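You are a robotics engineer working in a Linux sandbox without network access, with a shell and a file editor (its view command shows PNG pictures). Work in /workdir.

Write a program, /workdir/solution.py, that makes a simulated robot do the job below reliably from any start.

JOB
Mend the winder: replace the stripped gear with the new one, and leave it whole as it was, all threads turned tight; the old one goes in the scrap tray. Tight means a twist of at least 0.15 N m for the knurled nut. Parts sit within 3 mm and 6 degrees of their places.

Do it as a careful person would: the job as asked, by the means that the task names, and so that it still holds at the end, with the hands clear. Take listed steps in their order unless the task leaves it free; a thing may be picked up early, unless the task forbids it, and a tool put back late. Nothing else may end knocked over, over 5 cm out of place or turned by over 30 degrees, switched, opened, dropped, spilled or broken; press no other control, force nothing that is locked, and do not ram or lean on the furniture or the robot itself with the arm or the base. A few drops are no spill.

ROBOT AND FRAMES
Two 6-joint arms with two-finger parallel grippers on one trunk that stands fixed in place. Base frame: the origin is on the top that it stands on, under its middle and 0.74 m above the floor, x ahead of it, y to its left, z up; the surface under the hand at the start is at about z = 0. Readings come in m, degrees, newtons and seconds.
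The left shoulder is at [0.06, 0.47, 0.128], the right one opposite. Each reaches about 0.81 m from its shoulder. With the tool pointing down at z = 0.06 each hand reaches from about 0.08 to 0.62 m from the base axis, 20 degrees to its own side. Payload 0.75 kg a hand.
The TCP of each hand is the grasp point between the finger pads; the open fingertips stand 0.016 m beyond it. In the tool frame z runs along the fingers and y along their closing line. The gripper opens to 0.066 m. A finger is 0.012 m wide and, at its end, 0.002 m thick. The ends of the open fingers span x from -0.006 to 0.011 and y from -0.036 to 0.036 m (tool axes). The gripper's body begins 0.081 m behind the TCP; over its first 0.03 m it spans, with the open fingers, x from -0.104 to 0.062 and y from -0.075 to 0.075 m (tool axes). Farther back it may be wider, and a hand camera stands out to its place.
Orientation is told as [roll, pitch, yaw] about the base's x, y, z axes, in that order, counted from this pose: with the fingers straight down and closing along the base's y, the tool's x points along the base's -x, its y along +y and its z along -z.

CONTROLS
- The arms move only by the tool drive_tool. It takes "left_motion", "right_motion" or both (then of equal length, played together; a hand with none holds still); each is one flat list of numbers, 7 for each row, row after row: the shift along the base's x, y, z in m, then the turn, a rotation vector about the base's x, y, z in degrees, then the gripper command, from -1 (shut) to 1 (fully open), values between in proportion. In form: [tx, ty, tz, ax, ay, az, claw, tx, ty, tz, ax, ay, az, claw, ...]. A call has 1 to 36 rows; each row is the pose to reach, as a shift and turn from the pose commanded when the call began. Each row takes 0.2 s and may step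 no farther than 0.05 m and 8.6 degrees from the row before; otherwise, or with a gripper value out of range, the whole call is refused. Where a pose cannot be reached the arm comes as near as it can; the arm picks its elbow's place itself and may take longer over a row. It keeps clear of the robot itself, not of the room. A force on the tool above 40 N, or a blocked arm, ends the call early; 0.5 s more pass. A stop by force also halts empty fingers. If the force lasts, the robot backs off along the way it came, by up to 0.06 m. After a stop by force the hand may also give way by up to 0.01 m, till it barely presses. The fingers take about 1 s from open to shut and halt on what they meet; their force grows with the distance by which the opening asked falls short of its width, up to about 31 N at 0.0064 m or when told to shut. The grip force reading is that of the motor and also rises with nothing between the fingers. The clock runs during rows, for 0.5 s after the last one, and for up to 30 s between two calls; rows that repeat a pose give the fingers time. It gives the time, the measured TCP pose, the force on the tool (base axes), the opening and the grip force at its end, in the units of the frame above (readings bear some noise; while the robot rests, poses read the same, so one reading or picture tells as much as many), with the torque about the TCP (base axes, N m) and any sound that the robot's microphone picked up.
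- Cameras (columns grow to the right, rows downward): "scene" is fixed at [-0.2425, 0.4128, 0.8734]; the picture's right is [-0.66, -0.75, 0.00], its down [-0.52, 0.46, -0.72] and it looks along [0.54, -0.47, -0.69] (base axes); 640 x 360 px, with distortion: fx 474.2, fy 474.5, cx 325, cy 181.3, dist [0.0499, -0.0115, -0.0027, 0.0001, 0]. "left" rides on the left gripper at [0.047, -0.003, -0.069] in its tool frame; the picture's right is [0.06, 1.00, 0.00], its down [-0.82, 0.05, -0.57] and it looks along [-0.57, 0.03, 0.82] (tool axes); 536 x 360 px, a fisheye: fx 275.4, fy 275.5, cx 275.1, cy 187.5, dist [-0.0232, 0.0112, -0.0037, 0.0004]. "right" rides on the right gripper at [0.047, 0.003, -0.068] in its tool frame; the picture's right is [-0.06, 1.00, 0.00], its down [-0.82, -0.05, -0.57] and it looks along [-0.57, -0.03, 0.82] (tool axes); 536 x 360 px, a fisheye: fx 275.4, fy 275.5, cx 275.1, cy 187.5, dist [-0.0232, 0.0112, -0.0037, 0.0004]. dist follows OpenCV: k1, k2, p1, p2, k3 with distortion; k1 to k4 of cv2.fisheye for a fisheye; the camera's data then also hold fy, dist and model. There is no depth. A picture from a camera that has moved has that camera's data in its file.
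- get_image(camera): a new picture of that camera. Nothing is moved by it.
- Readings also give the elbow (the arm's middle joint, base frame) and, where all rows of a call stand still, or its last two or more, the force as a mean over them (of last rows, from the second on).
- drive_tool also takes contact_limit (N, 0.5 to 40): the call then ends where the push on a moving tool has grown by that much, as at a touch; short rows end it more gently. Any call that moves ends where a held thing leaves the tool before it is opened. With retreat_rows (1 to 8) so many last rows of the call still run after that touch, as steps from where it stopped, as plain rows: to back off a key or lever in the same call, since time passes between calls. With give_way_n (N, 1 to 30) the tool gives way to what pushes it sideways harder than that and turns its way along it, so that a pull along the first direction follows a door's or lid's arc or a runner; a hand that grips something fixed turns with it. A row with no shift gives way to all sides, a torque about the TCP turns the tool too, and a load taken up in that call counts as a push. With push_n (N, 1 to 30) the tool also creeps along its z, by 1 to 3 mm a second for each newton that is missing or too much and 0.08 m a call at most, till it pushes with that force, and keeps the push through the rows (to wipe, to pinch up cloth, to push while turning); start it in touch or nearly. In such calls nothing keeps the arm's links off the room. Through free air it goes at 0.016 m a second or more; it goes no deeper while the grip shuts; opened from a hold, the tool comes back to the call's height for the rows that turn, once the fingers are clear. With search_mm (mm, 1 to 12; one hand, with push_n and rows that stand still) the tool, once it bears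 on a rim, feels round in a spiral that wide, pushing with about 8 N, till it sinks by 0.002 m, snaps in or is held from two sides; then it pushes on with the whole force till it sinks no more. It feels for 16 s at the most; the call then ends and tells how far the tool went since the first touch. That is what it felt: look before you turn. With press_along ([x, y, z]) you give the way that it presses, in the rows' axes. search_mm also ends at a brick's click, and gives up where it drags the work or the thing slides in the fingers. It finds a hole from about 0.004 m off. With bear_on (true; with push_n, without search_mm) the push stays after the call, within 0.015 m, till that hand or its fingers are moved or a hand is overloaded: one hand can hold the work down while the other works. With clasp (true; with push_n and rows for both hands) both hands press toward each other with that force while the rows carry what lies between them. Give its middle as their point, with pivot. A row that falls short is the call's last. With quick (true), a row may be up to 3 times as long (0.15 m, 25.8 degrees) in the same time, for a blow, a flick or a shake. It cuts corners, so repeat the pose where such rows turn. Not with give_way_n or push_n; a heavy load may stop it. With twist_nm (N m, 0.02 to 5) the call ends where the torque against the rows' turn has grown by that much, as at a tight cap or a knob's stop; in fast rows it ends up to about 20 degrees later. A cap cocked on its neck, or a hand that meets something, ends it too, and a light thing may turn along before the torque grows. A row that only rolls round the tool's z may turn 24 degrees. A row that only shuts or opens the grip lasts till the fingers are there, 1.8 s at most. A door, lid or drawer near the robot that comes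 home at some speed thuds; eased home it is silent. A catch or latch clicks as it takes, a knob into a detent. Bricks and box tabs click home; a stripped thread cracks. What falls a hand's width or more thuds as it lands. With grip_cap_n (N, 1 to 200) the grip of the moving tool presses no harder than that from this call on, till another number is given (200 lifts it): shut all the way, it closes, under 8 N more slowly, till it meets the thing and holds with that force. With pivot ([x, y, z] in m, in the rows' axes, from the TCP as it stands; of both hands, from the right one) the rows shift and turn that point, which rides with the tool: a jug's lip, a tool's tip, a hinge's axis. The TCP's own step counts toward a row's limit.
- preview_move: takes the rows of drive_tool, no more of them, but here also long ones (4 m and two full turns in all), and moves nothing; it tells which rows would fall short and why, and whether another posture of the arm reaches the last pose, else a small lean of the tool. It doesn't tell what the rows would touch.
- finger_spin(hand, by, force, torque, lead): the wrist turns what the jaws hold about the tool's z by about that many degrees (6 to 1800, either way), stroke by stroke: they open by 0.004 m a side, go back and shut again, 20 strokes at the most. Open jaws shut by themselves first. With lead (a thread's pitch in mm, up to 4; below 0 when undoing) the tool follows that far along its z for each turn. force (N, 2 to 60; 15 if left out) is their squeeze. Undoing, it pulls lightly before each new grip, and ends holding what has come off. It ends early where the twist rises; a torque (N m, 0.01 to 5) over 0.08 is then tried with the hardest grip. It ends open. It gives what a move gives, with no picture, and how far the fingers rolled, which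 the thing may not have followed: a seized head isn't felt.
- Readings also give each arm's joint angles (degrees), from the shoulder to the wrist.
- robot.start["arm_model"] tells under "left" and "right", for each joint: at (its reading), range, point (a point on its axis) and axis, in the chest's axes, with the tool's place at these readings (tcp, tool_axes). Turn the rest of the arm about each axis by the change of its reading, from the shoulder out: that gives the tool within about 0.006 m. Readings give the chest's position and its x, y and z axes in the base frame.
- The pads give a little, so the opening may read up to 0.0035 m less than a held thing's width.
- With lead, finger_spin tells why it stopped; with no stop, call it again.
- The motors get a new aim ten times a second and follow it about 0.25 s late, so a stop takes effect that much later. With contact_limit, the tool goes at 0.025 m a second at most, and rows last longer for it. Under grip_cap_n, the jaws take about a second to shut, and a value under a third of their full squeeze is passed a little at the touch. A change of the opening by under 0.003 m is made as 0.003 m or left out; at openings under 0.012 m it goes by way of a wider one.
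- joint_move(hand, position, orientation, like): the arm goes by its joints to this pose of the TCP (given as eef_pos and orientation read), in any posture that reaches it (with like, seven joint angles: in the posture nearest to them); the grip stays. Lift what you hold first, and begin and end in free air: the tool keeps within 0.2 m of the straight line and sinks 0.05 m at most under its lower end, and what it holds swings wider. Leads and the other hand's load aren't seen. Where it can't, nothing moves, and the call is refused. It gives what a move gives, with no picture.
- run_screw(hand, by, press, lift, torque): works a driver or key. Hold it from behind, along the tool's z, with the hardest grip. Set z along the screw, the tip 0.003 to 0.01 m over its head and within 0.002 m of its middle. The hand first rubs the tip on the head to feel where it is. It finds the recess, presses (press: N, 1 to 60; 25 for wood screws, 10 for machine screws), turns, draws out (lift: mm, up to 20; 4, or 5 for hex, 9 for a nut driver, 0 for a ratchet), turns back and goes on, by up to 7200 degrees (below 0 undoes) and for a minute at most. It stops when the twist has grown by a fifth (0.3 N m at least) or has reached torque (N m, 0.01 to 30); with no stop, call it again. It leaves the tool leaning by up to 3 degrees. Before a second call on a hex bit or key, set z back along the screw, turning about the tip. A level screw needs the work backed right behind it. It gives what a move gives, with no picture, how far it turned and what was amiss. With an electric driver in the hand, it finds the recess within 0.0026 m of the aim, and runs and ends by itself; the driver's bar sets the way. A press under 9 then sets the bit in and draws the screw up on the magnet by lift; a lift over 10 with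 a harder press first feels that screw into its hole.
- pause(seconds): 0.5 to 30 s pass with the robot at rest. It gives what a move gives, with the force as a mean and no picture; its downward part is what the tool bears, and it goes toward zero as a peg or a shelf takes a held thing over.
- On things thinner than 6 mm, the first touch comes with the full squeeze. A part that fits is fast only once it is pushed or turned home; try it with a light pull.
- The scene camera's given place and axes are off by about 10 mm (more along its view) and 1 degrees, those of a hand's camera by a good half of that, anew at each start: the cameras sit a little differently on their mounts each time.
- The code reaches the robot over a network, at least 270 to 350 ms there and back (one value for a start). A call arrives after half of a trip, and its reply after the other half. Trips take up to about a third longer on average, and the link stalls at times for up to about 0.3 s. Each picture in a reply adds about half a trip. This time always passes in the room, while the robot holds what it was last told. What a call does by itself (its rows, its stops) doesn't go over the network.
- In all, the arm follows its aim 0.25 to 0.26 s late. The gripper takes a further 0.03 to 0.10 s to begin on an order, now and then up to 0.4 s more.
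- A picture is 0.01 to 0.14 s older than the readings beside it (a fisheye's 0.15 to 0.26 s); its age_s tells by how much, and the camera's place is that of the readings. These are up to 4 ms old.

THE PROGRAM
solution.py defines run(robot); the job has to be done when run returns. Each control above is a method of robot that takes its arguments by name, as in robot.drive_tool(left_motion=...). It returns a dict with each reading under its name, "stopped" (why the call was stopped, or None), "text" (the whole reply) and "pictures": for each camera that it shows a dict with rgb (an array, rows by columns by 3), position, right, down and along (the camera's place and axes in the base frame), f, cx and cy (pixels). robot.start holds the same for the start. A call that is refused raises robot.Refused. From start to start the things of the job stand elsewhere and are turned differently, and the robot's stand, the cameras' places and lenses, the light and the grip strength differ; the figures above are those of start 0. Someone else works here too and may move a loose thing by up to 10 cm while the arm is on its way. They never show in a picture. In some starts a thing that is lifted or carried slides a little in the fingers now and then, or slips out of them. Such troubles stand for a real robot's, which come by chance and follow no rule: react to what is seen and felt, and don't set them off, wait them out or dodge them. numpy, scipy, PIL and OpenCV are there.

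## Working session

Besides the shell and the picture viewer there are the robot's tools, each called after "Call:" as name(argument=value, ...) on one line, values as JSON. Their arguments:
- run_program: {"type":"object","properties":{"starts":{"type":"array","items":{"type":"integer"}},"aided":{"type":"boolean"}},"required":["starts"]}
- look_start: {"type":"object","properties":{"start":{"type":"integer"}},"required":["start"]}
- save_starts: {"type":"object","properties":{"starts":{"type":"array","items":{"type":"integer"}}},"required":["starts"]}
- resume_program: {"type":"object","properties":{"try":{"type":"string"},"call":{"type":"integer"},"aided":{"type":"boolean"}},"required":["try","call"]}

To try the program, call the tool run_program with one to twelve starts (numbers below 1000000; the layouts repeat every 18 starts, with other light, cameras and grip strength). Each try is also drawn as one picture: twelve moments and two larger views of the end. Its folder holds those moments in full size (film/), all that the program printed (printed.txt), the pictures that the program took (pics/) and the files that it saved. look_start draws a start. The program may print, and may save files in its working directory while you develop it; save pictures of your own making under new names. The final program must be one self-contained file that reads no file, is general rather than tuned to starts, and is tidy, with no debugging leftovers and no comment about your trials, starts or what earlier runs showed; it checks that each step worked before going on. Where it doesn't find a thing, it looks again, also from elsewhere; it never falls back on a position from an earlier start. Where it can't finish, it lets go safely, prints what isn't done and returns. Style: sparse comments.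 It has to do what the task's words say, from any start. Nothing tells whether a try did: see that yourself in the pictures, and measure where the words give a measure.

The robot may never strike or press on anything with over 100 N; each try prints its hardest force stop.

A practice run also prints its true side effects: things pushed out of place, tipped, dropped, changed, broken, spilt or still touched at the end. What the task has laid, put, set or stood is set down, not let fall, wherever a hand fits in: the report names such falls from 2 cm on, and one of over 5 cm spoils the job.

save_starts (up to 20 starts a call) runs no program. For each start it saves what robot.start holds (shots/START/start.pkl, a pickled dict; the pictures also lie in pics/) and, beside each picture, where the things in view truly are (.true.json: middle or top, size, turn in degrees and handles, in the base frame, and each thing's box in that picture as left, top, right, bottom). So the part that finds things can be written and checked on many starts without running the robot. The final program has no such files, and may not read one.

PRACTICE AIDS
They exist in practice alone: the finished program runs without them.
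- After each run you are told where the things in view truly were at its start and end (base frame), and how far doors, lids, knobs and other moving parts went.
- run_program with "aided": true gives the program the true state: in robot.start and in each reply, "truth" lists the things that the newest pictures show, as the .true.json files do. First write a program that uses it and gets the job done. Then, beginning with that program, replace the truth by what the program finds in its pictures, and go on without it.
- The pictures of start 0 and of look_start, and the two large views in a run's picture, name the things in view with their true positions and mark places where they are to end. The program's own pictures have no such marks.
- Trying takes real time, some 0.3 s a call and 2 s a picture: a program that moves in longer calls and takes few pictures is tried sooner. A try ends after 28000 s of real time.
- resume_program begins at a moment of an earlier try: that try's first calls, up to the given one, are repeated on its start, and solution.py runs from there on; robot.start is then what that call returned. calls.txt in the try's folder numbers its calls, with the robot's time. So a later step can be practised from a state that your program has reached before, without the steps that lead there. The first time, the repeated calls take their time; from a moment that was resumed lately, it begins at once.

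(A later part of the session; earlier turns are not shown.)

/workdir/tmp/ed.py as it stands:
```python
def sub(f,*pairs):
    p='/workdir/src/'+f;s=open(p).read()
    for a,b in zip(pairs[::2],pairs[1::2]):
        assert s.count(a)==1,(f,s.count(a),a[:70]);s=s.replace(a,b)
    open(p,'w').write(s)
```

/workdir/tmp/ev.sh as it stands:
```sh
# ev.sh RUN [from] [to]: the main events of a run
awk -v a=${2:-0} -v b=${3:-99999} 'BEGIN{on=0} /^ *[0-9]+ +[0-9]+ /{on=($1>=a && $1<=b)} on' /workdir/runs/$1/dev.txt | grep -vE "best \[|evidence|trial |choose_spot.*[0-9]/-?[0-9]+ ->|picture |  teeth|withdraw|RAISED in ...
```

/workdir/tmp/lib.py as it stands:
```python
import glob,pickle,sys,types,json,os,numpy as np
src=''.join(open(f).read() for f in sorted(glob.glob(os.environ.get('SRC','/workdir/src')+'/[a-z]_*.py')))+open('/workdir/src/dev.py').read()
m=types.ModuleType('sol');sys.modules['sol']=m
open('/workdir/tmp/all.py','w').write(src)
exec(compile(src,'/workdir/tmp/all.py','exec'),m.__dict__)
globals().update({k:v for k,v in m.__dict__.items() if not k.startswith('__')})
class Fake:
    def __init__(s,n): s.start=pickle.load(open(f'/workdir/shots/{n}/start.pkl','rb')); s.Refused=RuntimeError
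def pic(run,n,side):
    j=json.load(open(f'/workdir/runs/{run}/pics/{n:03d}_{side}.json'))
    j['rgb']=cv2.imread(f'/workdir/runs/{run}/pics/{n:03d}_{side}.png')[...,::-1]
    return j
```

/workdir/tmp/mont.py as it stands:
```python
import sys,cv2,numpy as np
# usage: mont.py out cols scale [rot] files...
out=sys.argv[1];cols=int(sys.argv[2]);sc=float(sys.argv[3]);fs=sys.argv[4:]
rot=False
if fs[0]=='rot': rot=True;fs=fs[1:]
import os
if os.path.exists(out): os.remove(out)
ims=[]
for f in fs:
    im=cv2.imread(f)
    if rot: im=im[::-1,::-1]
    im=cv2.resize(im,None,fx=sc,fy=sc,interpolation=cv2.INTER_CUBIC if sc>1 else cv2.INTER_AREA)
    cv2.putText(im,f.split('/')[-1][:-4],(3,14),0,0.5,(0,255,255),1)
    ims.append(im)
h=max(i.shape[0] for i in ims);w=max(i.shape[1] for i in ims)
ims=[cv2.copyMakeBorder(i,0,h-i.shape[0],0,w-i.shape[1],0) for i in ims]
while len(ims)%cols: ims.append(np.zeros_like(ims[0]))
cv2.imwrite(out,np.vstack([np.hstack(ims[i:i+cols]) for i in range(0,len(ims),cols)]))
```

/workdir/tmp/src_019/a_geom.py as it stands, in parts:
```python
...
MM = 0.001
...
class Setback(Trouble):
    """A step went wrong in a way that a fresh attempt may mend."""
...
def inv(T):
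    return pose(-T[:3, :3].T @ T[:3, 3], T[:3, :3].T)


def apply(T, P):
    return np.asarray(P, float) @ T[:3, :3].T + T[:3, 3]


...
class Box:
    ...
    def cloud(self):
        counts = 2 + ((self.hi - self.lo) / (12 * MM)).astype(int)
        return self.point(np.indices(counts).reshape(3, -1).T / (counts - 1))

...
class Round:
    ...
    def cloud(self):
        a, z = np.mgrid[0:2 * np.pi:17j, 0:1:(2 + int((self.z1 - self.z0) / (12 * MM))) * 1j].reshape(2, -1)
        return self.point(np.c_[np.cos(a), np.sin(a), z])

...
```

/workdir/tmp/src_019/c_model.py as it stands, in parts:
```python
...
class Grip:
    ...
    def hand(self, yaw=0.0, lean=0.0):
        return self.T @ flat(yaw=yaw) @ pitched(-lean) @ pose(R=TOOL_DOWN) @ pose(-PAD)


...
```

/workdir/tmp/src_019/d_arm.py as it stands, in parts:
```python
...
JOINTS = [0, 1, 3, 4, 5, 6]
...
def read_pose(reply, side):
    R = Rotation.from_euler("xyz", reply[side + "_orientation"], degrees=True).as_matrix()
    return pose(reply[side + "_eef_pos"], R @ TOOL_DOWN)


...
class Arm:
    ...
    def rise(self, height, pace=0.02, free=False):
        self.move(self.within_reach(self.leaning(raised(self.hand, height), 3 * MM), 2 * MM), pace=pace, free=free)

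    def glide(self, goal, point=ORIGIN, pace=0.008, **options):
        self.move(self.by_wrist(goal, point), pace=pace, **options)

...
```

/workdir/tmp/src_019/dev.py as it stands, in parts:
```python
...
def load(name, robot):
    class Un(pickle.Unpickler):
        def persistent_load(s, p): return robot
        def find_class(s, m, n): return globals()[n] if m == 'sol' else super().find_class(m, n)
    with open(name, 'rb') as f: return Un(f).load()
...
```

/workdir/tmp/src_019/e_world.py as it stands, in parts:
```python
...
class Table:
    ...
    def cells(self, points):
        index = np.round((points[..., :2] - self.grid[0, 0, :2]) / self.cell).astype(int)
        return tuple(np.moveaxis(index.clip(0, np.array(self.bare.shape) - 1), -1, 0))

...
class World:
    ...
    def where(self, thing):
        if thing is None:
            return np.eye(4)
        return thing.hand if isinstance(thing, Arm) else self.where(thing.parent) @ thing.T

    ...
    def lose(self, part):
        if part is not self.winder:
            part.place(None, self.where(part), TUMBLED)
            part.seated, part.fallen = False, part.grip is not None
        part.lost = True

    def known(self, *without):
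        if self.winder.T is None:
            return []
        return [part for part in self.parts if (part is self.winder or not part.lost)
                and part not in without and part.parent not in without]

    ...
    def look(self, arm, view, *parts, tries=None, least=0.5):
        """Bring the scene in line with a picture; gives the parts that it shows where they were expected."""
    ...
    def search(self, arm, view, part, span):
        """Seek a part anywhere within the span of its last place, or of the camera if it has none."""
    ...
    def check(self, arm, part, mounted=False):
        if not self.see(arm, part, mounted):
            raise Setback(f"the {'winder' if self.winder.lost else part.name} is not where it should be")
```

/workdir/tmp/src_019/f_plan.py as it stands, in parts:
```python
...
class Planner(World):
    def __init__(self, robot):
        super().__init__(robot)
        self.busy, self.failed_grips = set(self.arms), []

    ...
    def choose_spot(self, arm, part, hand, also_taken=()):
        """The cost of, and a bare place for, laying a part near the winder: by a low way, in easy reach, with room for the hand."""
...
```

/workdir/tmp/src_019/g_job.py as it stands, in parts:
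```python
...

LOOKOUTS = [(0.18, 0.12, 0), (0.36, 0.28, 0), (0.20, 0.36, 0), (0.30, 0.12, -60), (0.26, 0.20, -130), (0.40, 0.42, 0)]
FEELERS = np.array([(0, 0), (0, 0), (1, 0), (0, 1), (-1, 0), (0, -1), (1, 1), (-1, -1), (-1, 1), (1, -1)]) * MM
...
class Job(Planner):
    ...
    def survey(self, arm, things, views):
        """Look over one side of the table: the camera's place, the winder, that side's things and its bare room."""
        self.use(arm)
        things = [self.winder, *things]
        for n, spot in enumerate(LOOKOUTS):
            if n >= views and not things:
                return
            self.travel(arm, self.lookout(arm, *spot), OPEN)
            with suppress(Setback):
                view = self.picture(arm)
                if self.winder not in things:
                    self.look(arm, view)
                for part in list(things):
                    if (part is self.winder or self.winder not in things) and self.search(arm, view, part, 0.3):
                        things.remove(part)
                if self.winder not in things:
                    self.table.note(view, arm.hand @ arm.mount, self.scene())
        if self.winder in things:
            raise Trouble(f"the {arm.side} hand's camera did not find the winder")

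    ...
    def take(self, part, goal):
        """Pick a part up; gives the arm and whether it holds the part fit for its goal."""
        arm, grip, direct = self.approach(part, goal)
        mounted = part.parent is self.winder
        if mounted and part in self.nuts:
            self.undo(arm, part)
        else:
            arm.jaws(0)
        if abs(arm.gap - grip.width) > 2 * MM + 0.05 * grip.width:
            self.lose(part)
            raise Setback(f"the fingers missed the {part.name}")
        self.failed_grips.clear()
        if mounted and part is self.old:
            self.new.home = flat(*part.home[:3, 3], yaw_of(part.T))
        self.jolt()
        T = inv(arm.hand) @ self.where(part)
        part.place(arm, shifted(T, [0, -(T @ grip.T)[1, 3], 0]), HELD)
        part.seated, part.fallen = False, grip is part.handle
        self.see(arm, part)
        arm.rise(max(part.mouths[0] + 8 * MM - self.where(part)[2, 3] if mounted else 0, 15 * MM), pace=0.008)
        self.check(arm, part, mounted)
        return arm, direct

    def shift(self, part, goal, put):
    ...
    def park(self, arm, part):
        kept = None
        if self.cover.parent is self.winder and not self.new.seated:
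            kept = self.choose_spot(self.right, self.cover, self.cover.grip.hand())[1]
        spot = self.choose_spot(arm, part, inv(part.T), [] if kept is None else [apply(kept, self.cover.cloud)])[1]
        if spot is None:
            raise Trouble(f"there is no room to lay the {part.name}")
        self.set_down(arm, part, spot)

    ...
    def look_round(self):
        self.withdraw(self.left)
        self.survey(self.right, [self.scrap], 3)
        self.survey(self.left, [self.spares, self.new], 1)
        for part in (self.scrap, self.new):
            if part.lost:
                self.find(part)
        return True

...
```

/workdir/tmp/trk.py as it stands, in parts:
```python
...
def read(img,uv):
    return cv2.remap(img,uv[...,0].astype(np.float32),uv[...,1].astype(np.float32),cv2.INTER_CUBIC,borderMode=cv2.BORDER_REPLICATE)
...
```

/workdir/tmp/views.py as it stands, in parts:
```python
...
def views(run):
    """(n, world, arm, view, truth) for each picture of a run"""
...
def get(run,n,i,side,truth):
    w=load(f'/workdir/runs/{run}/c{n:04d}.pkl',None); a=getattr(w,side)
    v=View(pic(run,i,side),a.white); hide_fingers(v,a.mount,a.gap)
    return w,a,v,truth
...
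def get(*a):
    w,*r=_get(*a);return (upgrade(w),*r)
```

```bash
cd /workdir; export PYTHONPATH=$PYTHONPATH:tmp; cat > tmp/calls.py <<'E'
from lib import *
run,a,b=sys.argv[1],int(sys.argv[2]),int(sys.argv[3])
for n,name,k,r in load(f'runs/{run}/log.pkl',None):
    if a<=n<=b and name!='get_image':
        s=k.get('hand') or ('left' if 'left_motion' in k else 'right')
        m=np.array(k.get(s+'_motion',[0]*7)).reshape(-1,7)
        print(n,name,len(m),'last',m[-1,:3]/MM,m[-1,3:6],'maxz %.1f'%(m[:,2].max()/MM),'| pos',np.array(r[s+'_eef_pos'])/MM,'q',np.array(r[s+'_joint angles'])[JOINTS],'F',np.array(r[s+'_wrist_force']),'gap %.1f'%(r[s+'_finger_gap']/MM),str(r.get('stopped') or '')[:50],r.get('heard') or '')
E
python tmp/calls.py 019_start79 84 129
```

```text
85 drive_tool 4 last [-0.8 -0.2 -0.8] [-0.2  0.5 -0.2] maxz -0.8 | pos [417.7  -6.4  69.9] q [  52.1   56.5   28.7    3.1   90.8 -159.4] F [-0.7  2.9  0. ] gap 41.0  
87 drive_tool 4 last [0.3 0.  3.9] [-0.1 -0.  -0. ] maxz 3.9 | pos [418.3  -6.7  74.8] q [  52.1   57.1   26.7    3.    92.3 -159.4] F [ 1.3 -2.  -1. ] gap 41.0  
88 drive_tool 4 last [-0.2  0.4 -0.6] [ 0.2  0.1 -0. ] maxz 6.6 | pos [417.5  -5.1  67. ] q [  52.1   56.8   28.7    3.    91.1 -159.4] F [ 3.4 -3.8  2.6] gap 40.9  
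89 drive_tool 4 last [ 0.1  0.2 -0.1] [0.1 0.1 0. ] maxz -0.1 | pos [417.5  -5.2  67.5] q [  52.1   57.2   27.8    3.    91.7 -159.4] F [ 3.8 -4.   0.9] gap 41.0  
90 drive_tool 4 last [-0.1 -0.1  0.9] [ 0.1  0.  -0.1] maxz 0.9 | pos [417.1  -4.6  72.2] q [  52.    57.1   27.     3.    92.6 -159.4] F [-2.1  3.6 -0.6] gap 41.0  
91 drive_tool 32 last [ 0. -0. -0.] [ 0.  -0.1 -0.5] maxz -0.0 | pos [418.5  -5.4  67.8] q [  52.    58.3   25.7    3.    92.9 -159.7] F [ 4.2 -4.9  1.1] gap 41.4  
93 drive_tool 4 last [-1.7  1.5  0.4] [ 0.2 -0.4  0.5] maxz 7.5 | pos [417.7  -2.9  74. ] q [  52.    56.1   28.7    2.6   91.8 -159.6] F [-2.4  3.9 -0.6] gap 41.4  
94 drive_tool 4 last [0.  0.1 1.2] [-0.3  0.6 -0.1] maxz 1.2 | pos [415.8  -4.   80.1] q [  52.    56.5   26.8    3.2   93.4 -159.8] F [-4.   4.1  0. ] gap 41.4  
95 drive_tool 4 last [ 0.   0.1 -2.1] [0. 0. 0.] maxz 5.1 | pos [415.1  -3.4  72.8] q [  52.    55.8   29.5    3.2   91.4 -159.7] F [-2.3  2.9 -1.2] gap 41.4  
96 drive_tool 32 last [ 0. -0. -0.] [ 0.  -0.  -0.3] maxz -0.0 | pos [416.7  -4.1  70.8] q [  52.    56.2   29.1    3.1   91.3 -159.8] F [ 2.7 -4.8  0. ] gap 41.6  
98 drive_tool 4 last [-1.3  0.7  1.1] [ 0.4 -0.6  0.3] maxz 8.2 | pos [414.8  -2.4  70.9] q [  52.3   55.5   30.4    2.4   91.1 -159.6] F [-1.7  1.6 -1.2] gap 41.6  
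99 drive_tool 4 last [ 0.  -0.   0.4] [ 0.1  0.3 -0.1] maxz 0.4 | pos [415.4  -2.9  70.9] q [  52.3   56.    29.4    2.4   91.5 -159.4] F [ 3.  -3.   0.1] gap 41.6  
100 drive_tool 4 last [-0.   0.   0.3] [ 0.1  0.2 -0. ] maxz 0.3 | pos [414.4  -3.1  79.1] q [  52.3   56.1   27.6    2.6   93.2 -159.7] F [-3.1  4.7 -0.6] gap 41.6  
101 drive_tool 4 last [ 0. -0. -0.] [-0.1 -0.1  0. ] maxz 7.1 | pos [414.4  -2.1  72.2] q [  52.3   55.9   29.3    2.4   92.  -159.5] F [-2.3  2.1 -1.1] gap 41.6  
102 drive_tool 32 last [ 0. -0. -0.] [ 0.  -0.  -0.5] maxz -0.0 | pos [415.   -3.4  69.8] q [  52.2   56.4   29.     2.6   91.8 -159.9] F [ 2.6 -3.3  1.1] gap 41.0  
104 drive_tool 4 last [-1.5  1.2 -0.2] [0.6 0.7 0.1] maxz -0.2 | pos [413.7  -2.9  76.8] q [  52.2   57.2   25.9    2.8   94.5 -159.9] F [ 1.2 -1.3  0.7] gap 41.0  
105 drive_tool 4 last [-0.1  0.1 -0.4] [-0.4 -0.7  0.1] maxz 6.7 | pos [414.   -0.4  71. ] q [  52.2   55.5   30.4    2.3   91.6 -159.5] F [-1.1  3.3 -0.3] gap 41.0  
106 drive_tool 4 last [ 0.1 -0.   0.3] [ 0.   0.4 -0.1] maxz 0.3 | pos [413.1  -1.6  69.8] q [  52.2   55.9   29.9    2.7   91.9 -159.9] F [ 1.  -1.5 -0.1] gap 41.0  
107 drive_tool 4 last [0.1 0.1 0.3] [ 0.2  0.1 -0. ] maxz 0.3 | pos [413.9  -2.1  78.5] q [  52.2   56.3   27.5    2.7   93.6 -159.8] F [ 0.6 -1.1  0.7] gap 41.0  
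108 drive_tool 4 last [-0.1 -0.  -0.3] [-0.1  0.   0. ] maxz 6.8 | pos [412.9  -1.7  69.9] q [  52.2   56.3   29.1    2.9   92.5 -159.8] F [ 0.9 -0.8  0.6] gap 41.0  
109 drive_tool 32 last [ 0. -0. -0.] [ 0.  -0.  -0.2] maxz -0.0 | pos [414.5  -0.6  69.4] q [  52.1   56.1   29.5    2.7   92.1 -159.7] F [ 3.5 -4.6  0.3] gap 41.4  
111 drive_tool 4 last [-2.5  2.9  0.8] [0.8 0.1 0.4] maxz 7.8 | pos [412.2   3.5  73.1] q [  52.1   54.6   31.8    2.3   91.9 -159.6] F [ 0.4 -1.   0. ] gap 41.4  
112 drive_tool 4 last [ 0.1 -0.   0.2] [-0.6  0.4 -0. ] maxz 0.2 | pos [410.7   0.9  72.5] q [  52.1   54.8   31.4    3.1   91.8 -159.9] F [ 1.5 -2.2  0.1] gap 41.4  
113 drive_tool 32 last [-0. -0. -0.] [-0.  -0.  -0.3] maxz -0.0 | pos [411.1   1.9  79.1] q [  52.1   54.5   30.9    2.9   92.5 -159.6] F [-3.8  4.8 -0.5] gap 41.6  
115 drive_tool 4 last [-3.   2.2  0.2] [1.5 0.3 0.4] maxz 0.2 | pos [409.5   3.8  73.7] q [  52.3   55.7   29.5    2.5   94.2 -159.3] F [ 2.6 -3.5 -0.2] gap 41.6  
116 drive_tool 32 last [-0. -0. -0.] [-0.  -0.  -0.7] maxz -0.0 | pos [408.1   4.   72.1] q [  52.4   55.3   30.5    2.4   93.6 -159.6] F [ 0.  -0.8 -0.7] gap 41.4  
118 drive_tool 4 last [-2.1  1.9  0.9] [0.5 0.8 0.3] maxz 0.9 | pos [406.    4.2  73.2] q [  52.4   56.5   27.9    2.8   96.  -159.8] F [ 3.5 -3.5 -0.2] gap 41.4  
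119 drive_tool 4 last [0.1 0.1 0.2] [ 0.4  0.3 -0. ] maxz 0.2 | pos [405.4   5.   78.6] q [  52.4   56.9   26.2    2.8   97.6 -159.7] F [-1.   1.5  0. ] gap 41.4  
120 drive_tool 32 last [-0. -0. -0.] [-0.  -0.  -0.4] maxz -0.0 | pos [405.4   5.8  79.4] q [  52.4   56.7   26.4    2.8   97.6 -159.9] F [-2.8  2.8 -1.8] gap 41.6  
122 drive_tool 4 last [-0.5  0.3 -0.3] [-0.1  0.2  0.1] maxz 6.7 | pos [404.6   5.6  77.8] q [  52.4   55.7   28.6    3.    96.2 -159.9] F [-2.3  4.5 -1.3] gap 41.6  
123 drive_tool 16 last [-0. -0. -0.] [  9.   14.9 319.4] maxz -0.0 | pos [406.4   6.8  82. ] q [ 52.2  56.3  26.8   3.   97.5 159.8] F [-4.3  4.6  0. ] gap 24.9  
125 drive_tool 4 last [ 1.1  1.5 13.7] [-0.1 -0.  -0.2] maxz 13.7 | pos [406.6   6.3  82. ] q [ 52.2  58.2  23.1   3.1  99.9 159.8] F [ 4.3 -4.6  0.7] gap 24.9  
127 drive_tool 11 last [  0.5 112.  -52. ] [ -1.3  -2.7 -40.1] maxz 20.3 | pos [408.3 123.8  43.5] q [ 43.5  32.2  78.7   3.4  68.9 109.9] F [ 0.6 -0.4  0.6] gap 0.0 stopped in row 10 (left hand): the held thing left 
128 drive_tool 2 last [0. 0. 0.] [0. 0. 0.] maxz 0.0 | pos [408.3 123.8  43.5] q [ 43.5  32.2  78.7   3.4  68.9 109.9] F [ 1.1 -0.2  0.1] gap 0.0  
129 drive_tool 1 last [0. 0. 0.] [0. 0. 0.] maxz 0.0 | pos [408.3 123.8  43.5] q [ 43.5  32.2  78.7   3.4  68.9 109.9] F [ 1.1 -0.4 -1. ] gap 18.1  
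```

```bash
cd /workdir; export PYTHONPATH=$PYTHONPATH:tmp; cat > tmp/lifts.py <<'E'
import re,os,numpy as np,collections
F=collections.defaultdict(list)
for run in sorted(r for r in os.listdir('runs') if r[:3] in('015','016','017','018','019')):
    txt=open(f'runs/{run}/dev.txt').read()
    for m in re.finditer(r'Fz (\S+) gap \S+\n(?:.*teeth.*\n)*.*look.*\n(?: +(.*?): true \[(.*?)\].*\n)? *\d+ +\d+ +(park|discard|put_on) \w+ ([a-z ]+)',txt):
        F[m[5],m[4]=='put_on'].append((float(m[1]),float(m[3].split()[2]) if m[3] else np.nan,run))
    z=[float(m[1].split()[2]) for m in re.finditer(r'align .* miss \[(.*?)\]',''.join(re.findall(r'===== [49] .*?(?======)',txt,re.S)))]
    if z and np.std(z)>1.6: print(run,int(run[9:])%18,len(z),'%.1f'%np.std(z))
for k,v in F.items():
    f=np.array([x[0] for x in v]);z=np.array([x[1] for x in v])
    print(k,len(v),'Fz',np.percentile(f,[0,5,50,100]).round(1),v[f.argmin()][2],'z',np.nanpercentile(z,[0,5,50,100]).round(0))
E
python tmp/lifts.py; sh tmp/ev.sh 019_start57 0 200 170 | grep -E "=====|choose_spot|park|RAISED|give" | head -40
```

```text
017_start43 7 47 1.8
018_start52 16 35 2.2
018_start60 6 20 1.7
018_start61 7 30 3.8
019_start57 3 10 1.7
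019_start70 16 26 1.6
('cone', False) 44 Fz [-2.2 -2.1 -1.8 -1.4] 019_start54 z [112. 123. 125. 127.]
('cone', True) 31 Fz [-2.2 -2.1 -1.8 -1.4] 019_start65 z [61. 61. 62. 65.]
('crank', False) 44 Fz [-2.  -1.9 -1.7 -1.2] 017_start37 z [ 24.  52. 111. 138.]
('crank', True) 34 Fz [-2.4 -2.  -1.8 -1.3] 018_start60 z [33. 34. 35. 38.]
('new gear', False) 9 Fz [-2.2 -2.2 -1.7  0.5] 016_start31 z [ 27.  28.  33. 215.]
('cone nut', False) 46 Fz [-2.3 -2.2 -1.7 -1.2] 017_start48 z [75. 76. 77. 88.]
('crank nut', False) 45 Fz [-14.  -13.7  -1.8  -0.5] 019_start79 z [62. 70. 77. 99.]
('cover', False) 38 Fz [-3.3 -3.1 -2.8 -2.1] 018_start50 z [ 94.  95.  96. 121.]
('old gear', False) 31 Fz [-1.9 -1.9 -1.6 -1.4] 017_start36 z [83. 90. 92. 94.]
('new gear', True) 34 Fz [-2.  -2.  -1.7 -1. ] 017_start40 z [27. 28. 31. 37.]
('cover', True) 36 Fz [-3.2 -3.1 -2.8 -2.4] 017_start42 z [22. 23. 24. 26.]
('crank nut', True) 33 Fz [-2.2 -2.1 -1.9 -1.3] 017_start41 z [20. 21. 22. 23.]
('cone nut', True) 41 Fz [-2.3 -2.1 -1.8 -1.4] 018_start82 z [20. 20. 22. 24.]
 0 0 ===== 0 look over the table
 10 22 ===== 1 take off the cone
 10 22 choose_spot right cone [0. 0. 69.]/180 -> [0.1479,[245. -205. 0.]/-60] tilt 0
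 20 45 park right cone
 20 45 choose_spot right cover [9.9 0. 24. ]/90 -> [0.3339,[200. -160. 0.]/105] tilt 0
 20 45 choose_spot right cone [-1.9 -0.8 69.1]/180 [] -> [0.2508,[395. -310. 0.]/-30] tilt 0
 28 59 ===== 2 take off the crank
 28 59 choose_spot right crank [0. 0. 19.]/180 -> [0.1457,[200. -100. 3.8]/-45] tilt 19
 36 71 park right crank
 36 71 choose_spot right cover [9.9 0. 24. ]/90 -> [0.3346,[200. -160. 0.]/105] tilt 0
 36 71 choose_spot right crank [-0. -0.2 20.8]/180 [] -> [0.2711,[200. 35. 3.8]/15] tilt 19
 43 85 ===== 3 take off the cone nut
 43 85 choose_spot right cone nut [0. 0. 20.]/10 -> [0.11,[245. -205. 0.]/-60] tilt 0
 69 168 park right cone nut
 69 168 choose_spot right cover [9.9 0. 24. ]/90 -> [0.3345,[185. -175. 0.]/90] tilt 0
 69 168 choose_spot right cone nut [-0. 0.8 18.7]/-89 [] -> [0.2271,[260. -220. 0.]/-90] tilt 0
 76 179 ===== 4 take off the crank nut
 76 179 choose_spot left crank nut [0. 0. 20.]/-156 -> [0.1389,[245. 80. 0.]/0] tilt 0
 76 179 choose_spot right crank nut [0. 0. 20.]/-34 -> [0.1906,[185. -55. 0.]/-120] tilt 0
 105 269 park right crank nut
 105 269 choose_spot right cover [9.9 0. 24. ]/90 -> [1.5,None] 
 105 269 choose_spot right crank nut [-0.9 3.5 21.4]/-74 [] -> [0.1632,[185. -55. 0.]/-90] tilt 0
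 113 282 ===== 5 take off the cover
 113 282 choose_spot right cover [9.9 0. 24. ]/-90 -> [1.5,None] 
 121 294 park right cover
 121 294 choose_spot right cover [10. -0.1 24.9]/-90 [] -> [1.5,None] 
 121 294 give_up 
 124 298 park right cover
 124 298 choose_spot right cover [10. -0.2 24.8]/-90 [] -> [1.5,None] 
```

```bash
cd /workdir; export PYTHONPATH=$PYTHONPATH:tmp; cat > tmp/room.py <<'E'
from lib import *
ims=[]
for f in sys.argv[1:]:
    w=load(f,None);t=w.table
    im=np.zeros((*t.bare.shape,3),np.uint8);im[t.bare]=(200,200,200);im[t.taken]=(60,60,200)
    for p in w.known(): im[t.cells(w.cloud(p))]=(0,160,0)
    im=cv2.resize(im[::-1,::-1],None,fx=4,fy=4,interpolation=cv2.INTER_NEAREST)[100:]
    ims.append(im);print({p.name:(w.where(p)[:2,3]/MM).round().tolist() for p in w.known()})
cv2.imwrite('tmp/m.png',np.vstack(ims))
E
python tmp/room.py runs/019_start57/step03.pkl runs/019_start57/step05.pkl; python tmp/mont.py tmp/m2.png 1 1.5 $(ls runs/019_start57/film/* | tail -1)
```

```text
{'winder': [337.0, -103.0], 'cone': [394.0, -308.0], 'crank': [201.0, 30.0], 'cone nut': [340.0, -187.0], 'crank nut': [321.0, 7.0], 'cover': [330.0, -89.0], 'old gear': [338.0, -106.0], 'new gear': [323.0, 215.0], 'scrap tray': [263.0, -386.0], 'spares tray': [322.0, 215.0]}
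{'winder': [334.0, -102.0], 'cone': [394.0, -308.0], 'crank': [201.0, 30.0], 'cone nut': [258.0, -219.0], 'crank nut': [186.0, -55.0], 'cover': [328.0, -89.0], 'old gear': [336.0, -105.0], 'new gear': [323.0, 215.0], 'scrap tray': [263.0, -386.0], 'spares tray': [322.0, 215.0]}
```

View /workdir/tmp/m.png

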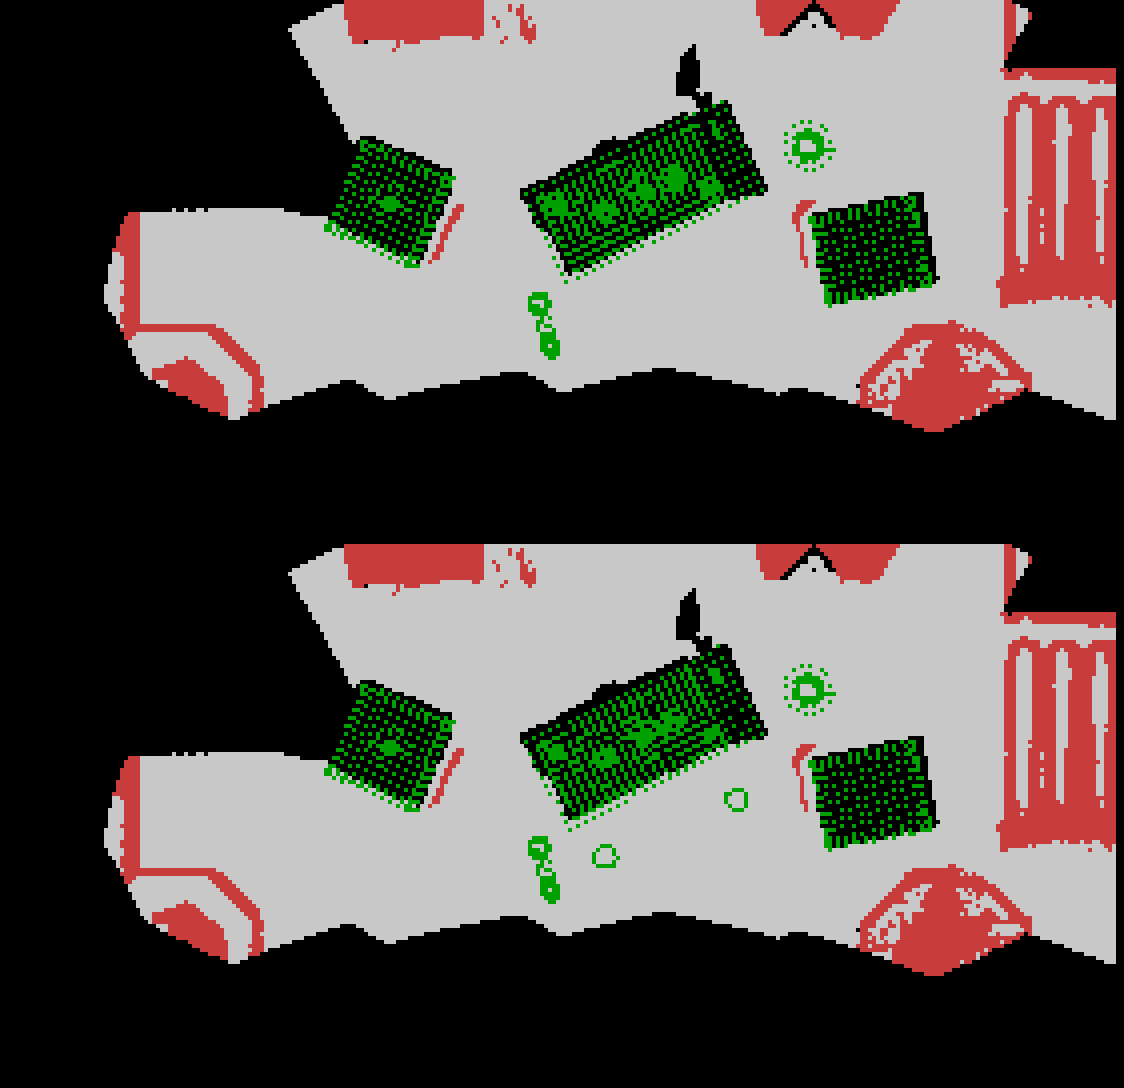

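View /workdir/tmp/m2.png

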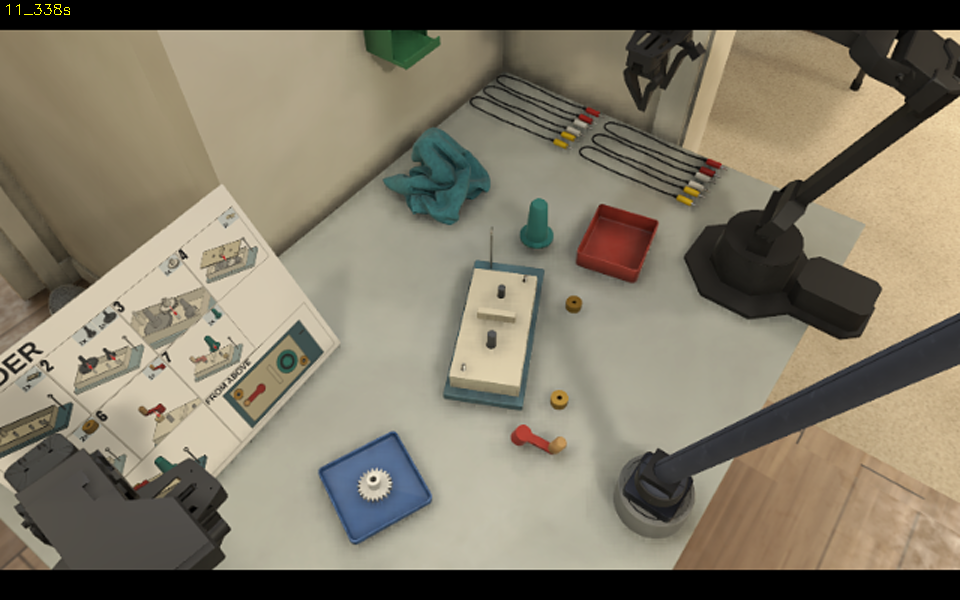

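```bash
cd /workdir; export PYTHONPATH=$PYTHONPATH:tmp; cat > tmp/osc.py <<'E'
from views import *
run=sys.argv[1];V=views(run);log={n:(name,k,r) for n,name,k,r in load(f'runs/{run}/log.pkl',None)}
for n in sorted(V):
    if int(sys.argv[2])<=n<=int(sys.argv[3]):
        _,_,i,side,_=V[n];w=load(f'runs/{run}/c{n:04d}.pkl',None);a=getattr(w,side)
        p0=pic(run,0,side);r0=json.load(open(f'runs/{run}/pics/000_{side}.json'))
        p=pic(run,i,side);H=read_pose(log[n-1][2],side)
        print(n,'cam in last read hand',apply(inv(H),p['position'])/MM,'age',p.get('age_s'),'z',H[2,3]/MM, [k for k in log[n][2] if 'eef' in k])
E
python tmp/osc.py 019_start79 76 127; python tmp/calls.py 018_start61 110 140 | cut -c1-170
```

```text
77 cam in last read hand [ 48.5   2.2 -68.5] age 0.23 z 48.199999999999996 []
82 cam in last read hand [ 46.9  -3.5 -67.5] age 0.231 z 99.3 []
84 cam in last read hand [ 47.   -3.5 -68.8] age 0.247 z 68.3 []
86 cam in last read hand [ 46.6  -3.4 -67.5] age 0.231 z 69.9 []
92 cam in last read hand [ 46.9  -3.3 -67.6] age 0.237 z 67.8 []
97 cam in last read hand [ 46.8  -3.7 -66.5] age 0.238 z 70.8 []
103 cam in last read hand [ 46.7  -3.7 -67.7] age 0.232 z 69.8 []
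110 cam in last read hand [ 46.9  -3.2 -67.6] age 0.219 z 69.4 []
114 cam in last read hand [ 46.7  -3.6 -67.7] age 0.243 z 79.10000000000001 []
117 cam in last read hand [ 46.9  -3.4 -67.5] age 0.229 z 72.1 []
121 cam in last read hand [ 47.1  -3.4 -67.6] age 0.247 z 79.39999999999999 []
124 cam in last read hand [ 46.8  -3.  -67.5] age 0.244 z 82.0 []
126 cam in last read hand [ 46.5  -3.  -67.6] age 0.238 z 82.0 []
111 drive_tool 4 last [-0.2 -0.3  0.4] [-0.5  0.7  0.1] maxz 7.6 | pos [409.7  -5.8  67.8] q [  53.    57.9   26.3    2.    93.9 -160.1] F [-1.5  1.9 -1.5] gap 41.7  
112 drive_tool 4 last [ 0. -0. -0.] [ 0.6 -0.2  0. ] maxz -0.0 | pos [411.9  -5.1  67.4] q [  53.    60.    22.2    1.4   96.4 -159.8] F [ 3.3 -2.4  3.2] gap 41.5  
113 drive_tool 4 last [-0.   0.1  0.3] [-0.6  0.2 -0. ] maxz 7.5 | pos [410.9  -5.1  76.8] q [  52.9   57.    26.4    1.9   94.1 -160. ] F [-0.7  1.6 -0.3] gap 41.7  
114 drive_tool 4 last [-0.1  0.1 -0.5] [-0.1 -0.4  0. ] maxz 6.6 | pos [411.4  -4.8  67.4] q [  52.9   57.    28.2    1.6   92.6 -160. ] F [ 3.  -2.5  1. ] gap 41.5  
115 drive_tool 32 last [ 0. -0. -0.] [ 0. -0. -0.] maxz -0.0 | pos [409.8  -6.4  73.4] q [  53.2   56.5   28.     1.6   92.8 -159.6] F [-1.8  2.3 -0.1] gap 41.7  
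117 drive_tool 4 last [-1.4  1.5 -0.5] [ 0.8 -0.2  0.2] maxz 6.6 | pos [410.3  -3.   70.4] q [  53.2   56.5   28.5    0.9   93.  -159.6] F [-0.6 -0.1 -0.1] gap 41.7  
118 drive_tool 32 last [ 0. -0. -0.] [ 0.  -0.  -0.4] maxz -0.0 | pos [409.9  -3.4  73.7] q [  53.2   56.1   28.7    1.1   93.  -159.9] F [-2.3  1.5  0.1] gap 41.1  
120 drive_tool 4 last [-0.8  0.3 -0.1] [-0.1  0.1  0.1] maxz 7.0 | pos [409.3  -3.2  68.4] q [  53.2   56.2   29.6    1.1   92.3 -159.9] F [ 2.7 -2.5  0.1] gap 41.1  
121 drive_tool 16 last [ 0. -0. -0.] [ -7.8  21.2 319.1] maxz -0.0 | pos [410.   -2.3  74.4] q [ 53.1  55.2  30.3   1.   92.1 159.5] F [ 1.8 -1.4  4.1] gap 24.5  
123 drive_tool 4 last [ 0.9  0.4 11.7] [ 0.2 -0.2 -0.9] maxz 11.7 | pos [409.8  -1.2  85.1] q [ 53.1  57.2  24.4   0.9  96.7 159.3] F [-1.8  2.2 -0.6] gap 24.5  
125 drive_tool 11 last [  8.8 123.6 -53. ] [ -2.6  -1.6 -37.2] maxz 19.2 | pos [417.8 124.2  29.8] q [ 42.   32.9  80.5   5.5  64.1 108.5] F [ 0.2  0.  -0.9] gap 24.5  
127 drive_tool 5 last [ -0.2  -2.6 -19.8] [2.1 0.8 0.1] maxz -11.7 | pos [418.8 123.8  18.7] q [ 42.5  34.8  79.3   4.2  64.8 109.6] F [-3.8  3.5  2.8] gap 24.5  
128 drive_tool 3 last [-2.3  3.9 -7.2] [ 0.   0.7 -0.4] maxz -7.2 | pos [418.8 123.1  18.7] q [ 42.5  34.8  79.2   4.4  64.7 109.2] F [-0.2  1.9  8. ] gap 24.5  
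129 drive_tool 2 last [ 4.6 -1.  13. ] [-0.4 -1.4  0.3] maxz 13.0 | pos [418.5 123.5  18.9] q [ 42.4  34.8  79.2   4.4  64.8 109.2] F [-1.7  2.2 -1.2] gap 24.5  
130 drive_tool 1 last [0. 0. 0.] [0. 0. 0.] maxz 0.0 | pos [419.8 122.7  18.8] q [ 42.4  34.8  79.2   4.4  64.4 109.2] F [ 1.1 -1.2  0.2] gap 42.3  
131 drive_tool 5 last [-0.5  0.6 31.1] [-0.3 -0.2 -0.1] maxz 40.2 | pos [419.5 123.1  49.5] q [ 42.4  32.5  77.1   4.3  69.  109.5] F [-1.9  1.2  0.2] gap 42.3  
133 drive_tool 15 last [-127.2  317.4  223.5] [  1.7  -4.9 -67.4] maxz 227.4 | pos [295.7 434.  280.5] q [  6.3 -21.5 101.7   2.9 100.6   7.5] F [ 0.8  0.  -0.1] gap 66.0
134 drive_tool 16 last [  63.3  362.6 -169.9] [  0.7  -1.4 -19.4] maxz -18.1 | pos [352.8 -95.2  98.3] q [52.4 27.2 76.2 -0.8 78.4 73.4] F [ 0.   1.3 -0.7] gap 29.6  
136 drive_tool 7 last [ -1.6   1.3 -30. ] [0.5 0.3 0.4] maxz -9.0 | pos [351.1 -94.3  69.8] q [52.4 28.3 80.  -0.4 72.9 72.9] F [ 0. -1. -1.] gap 29.6  
138 drive_tool 1 last [0. 0. 0.] [-0.  0. -0.] maxz 0.0 | pos [351.2 -93.9  70.2] q [52.5 28.3 79.9 -0.5 72.9 72.9] F [ 0.7 -0.4  0.2] gap 11.2  
140 drive_tool 8 last [ 0.8  0.1 51.3] [ 0.9 -0.9  0.1] maxz 51.3 | pos [352.7 -93.  111.4] q [52.4 26.5 74.8 -0.6 79.9 72.9] F [ 0.1 -0.7 -3. ] gap 11.2  
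```

```bash
cd /workdir; export PYTHONPATH=$PYTHONPATH:tmp; python - <<'E'
from ed import sub
sub('g_job.py','''        arm.rise(max(part.mouths[0] + 8 * MM - self.where(part)[2, 3] if mounted else 0, 15 * MM), pace=0.008)
        self.check(arm, part, mounted)
        return arm, direct
''','''        self.lift(arm, part, mounted)
        return arm, direct

    def lift(self, arm, part, mounted):
        """Raise a gripped part, clear of its shafts if it is on the winder; give it up if it holds fast."""
        start, top = arm.hand, part.mouths[0] if mounted else -np.inf
        for _ in range(4):
            arm.rise(max(top + 8 * MM - self.where(part)[2, 3], 15 * MM), pace=0.008)
            if arm.borne < -7:
                break
            self.check(arm, part, mounted)
            if self.where(part)[2, 3] > top + 3 * MM:
                return
        arm.glide(start, free=False)
        self.lose(part)
        raise Setback(f"the {part.name} holds fast")
''','''        self.look(arm, view)
        return self.search(arm, view, part, span)
''','''        if self.winder not in self.look(arm, view) and part is not self.winder:
            self.search(arm, view, self.winder, 0.12)
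        return self.search(arm, view, part, span)
''','''LOOKOUTS = [(0.18, 0.12, 0), (0.36, 0.28, 0), (0.20, 0.36, 0), (0.30, 0.12, -60), (0.26, 0.20, -130), (0.40, 0.42, 0)]''',
'''LOOKOUTS = [(0.18, 0.12, 0), (0.36, 0.28, 0), (0.20, 0.36, 0), (0.26, 0.20, -130), (0.30, 0.12, -60), (0.40, 0.42, 0)]''',
'''[self.scrap], 3)''','''[self.scrap], 4)''',
'''        kept = None
        if self.cover.parent is self.winder and not self.new.seated:
            kept = self.choose_spot(self.right, self.cover, self.cover.grip.hand())[1]
        spot = self.choose_spot(arm, part, inv(part.T), [] if kept is None else [apply(kept, self.cover.cloud)])[1]
''','''        keep = self.cover.parent is self.winder and not self.new.seated
        room = self.choose_spot(self.right, self.cover, self.cover.grip.hand())[1] if keep else None
        if room is not None:
            self.cover_room = [apply(room, self.cover.cloud)]
        spot = self.choose_spot(arm, part, inv(part.T), self.cover_room * keep)[1]
''')
sub('f_plan.py','''self.busy, self.failed_grips = set(self.arms), []''','''self.busy, self.failed_grips, self.cover_room = set(self.arms), [], []''')
E
grep -n "RAISED" runs/019_start65/dev.txt | head -3; n=$(grep "RAISED" runs/019_start65/dev.txt | head -1 | awk '{print $1}'); sh tmp/ev.sh 019_start65 $((n-12)) $((n+12)) 190
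```

```text
646: 311   744    RAISED in put_on the crank is not where it should be
 299 725 jaws 0.0659 hand [255.1 -138.1 99.1]/6 lean 0.8 j7 51 Fz -0.3 gap 65.9
 300 725 look cone nut winder 0.97 cone nut 0.98
 cone nut: true [77.2 -32.3 56. ] yaw -95 tilt 0 | err [-0.4 -0.7 0.5] yaw 95.0 tilt 0.0
 300 725 ===== 11 fit the crank
 300 725 take crank [290.1 -8.6 64. ]/-93
 300 725 choose_grip crank [290.1 -8.6 64. ]/-93 -> [right,,[0. 0. 19.]/180,True] lean 0
 301 729 travel right [155. -228.7 73.9]/90 0.0407 hand [154.8 -228.7 74.2]/90 lean 19.1 j7 -17 Fz 0.2 gap 41.1
 302 729 look crank crank 0.88
 crank: true [151.3 -120.8 21. ] yaw 1 tilt 19 | err [-2. -2.5 -0.5] yaw -0.3 tilt 19.1
 304 733 look crank crank 0.64
 crank: true [151.3 -120.8 21. ] yaw 1 tilt 19 | err [-4.9 -1.8 -1. ] yaw -0.3 tilt 20.0
 305 735 align [157.3 -228.3 21.8]/88 -> 0.00171 miss [-0.2 0.3 0.5]
 306 737 jaws 0 hand [157.7 -228.4 21.2]/88 lean 20.0 j7 -15 Fz -0.1 gap 22.9
 307 737 look crank crank 0.62
 crank: true [151.3 -120.8 21. ] yaw 1 tilt 19 | err [-4.8 -1.8 -1.1] yaw -0.0 tilt 20.4
 309 739 look crank crank 0.62
 crank: true [152.3 -121.8 35. ] yaw 1 tilt 19 | err [-5.3 -1.7 -0.3] yaw -0.1 tilt 20.3
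 309 739 put_on right crank
 310 744 travel right [289.6 -8.4 110.8]/88 hand [288.4 -10.7 112.8]/88 lean 1.1 j7 -27 Fz 1.2 gap 22.6
 311 744 look crank winder 0.93 crank 0.02 / winder 0.95 (3)
 crank: true [-70.9 -3.5 88. ] yaw 16 tilt 40 | err [-1.5 4.9 30.5] yaw -16.0 tilt 1.0
 311 744 look crank winder 0.96 crank 0.27 / winder 0.93 (3)
 crank: true [-70.9 -3.5 88. ] yaw 16 tilt 40 | err [-1.6 4.8 30.5] yaw -16.0 tilt 1.0
 311 744 free_hands 
 314 748 look crank winder 0.70 crank 0.03 / winder 0.70 (12)
 crank: true [-70.9 -3.5 113. ] yaw 15 tilt 40 | err [-2. 5.2 31.1] yaw -15.2 tilt 0.7
 314 748 look crank winder 1.00 crank 0.30 / winder 0.70 (8)
 crank: true [-70.9 -3.5 113. ] yaw 15 tilt 40 | err [-2. 5.2 31.1] yaw -15.2 tilt 0.8
 314 748 park right crank
 314 748 choose_spot right crank [-0.2 0.2 18.3]/-180 [] -> [0.2164,[410. -100. 3.8]/120] tilt 19
 315 757 travel right [412.9 -105.5 36.1]/-60 hand [411.8 -104. 36.7]/-60 lean 18.3 j7 88 Fz 0.4 gap 22.6
 316 757 look crank winder 0.74 crank 0.25 / winder 0.75 (4)
 crank: true [49.2 139.8 21. ] yaw -135 tilt 19 | err [6.8 -2.6 15.2] yaw -12.3 tilt 18.1
 316 757 look crank winder 0.82 crank 0.68
 crank: true [49.2 139.8 21. ] yaw -135 tilt 19 | err [1.5 -0.6 -0.7] yaw -0.6 tilt 20.6
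 319 763 lower right [413.6 -107.5 34.8]/-71 0.02084 7 7 -> False hand [415.3 -104.9 35.8]/-71 lean 15.7 j7 102 Fz 9.3 gap 22.6
 321 766 jaws 0.0406 hand [415.6 -105. 36.1]/-71 lean 15.4 j7 102 Fz -0.2 gap 40.3
 323 768 look crank winder 0.85 crank 0.79
 crank: true [57.1 142.1 21. ] yaw -148 tilt 19 | err [-0.9 0.8 -0.7] yaw -0.3 tilt 19.3
 323 768 take crank [288.4 -8.9 64. ]/-92
 323 768 choose_grip crank [288.4 -8.9 64. ]/-92 -> [right,,[0. 0. 19.]/180,True] lean 0
```

```bash
cd /workdir; ls; wc -l src/*.py; cat build.sh mk.sh
```

```text
__pycache__
build.sh
mk.sh
pics
runs
shots
solution.py
src
start0
tmp
   249 src/a_geom.py
   362 src/b_vision.py
    91 src/c_model.py
   265 src/d_arm.py
   166 src/dev.py
   299 src/e_world.py
   131 src/f_plan.py
   437 src/g_job.py
    13 src/h_run.py
  2013 total
#!/bin/bash
# build.sh extra-files... : joins the sources into solution.py
cd /workdir; cat src/[a-z]_*.py "$@" > solution.py
#!/bin/bash
# mk.sh 'python line' : dev build
cd /workdir; echo "$1" > tmp/cfg.py; ./build.sh src/dev.py tmp/cfg.py; python -m py_compile solution.py && echo built
```

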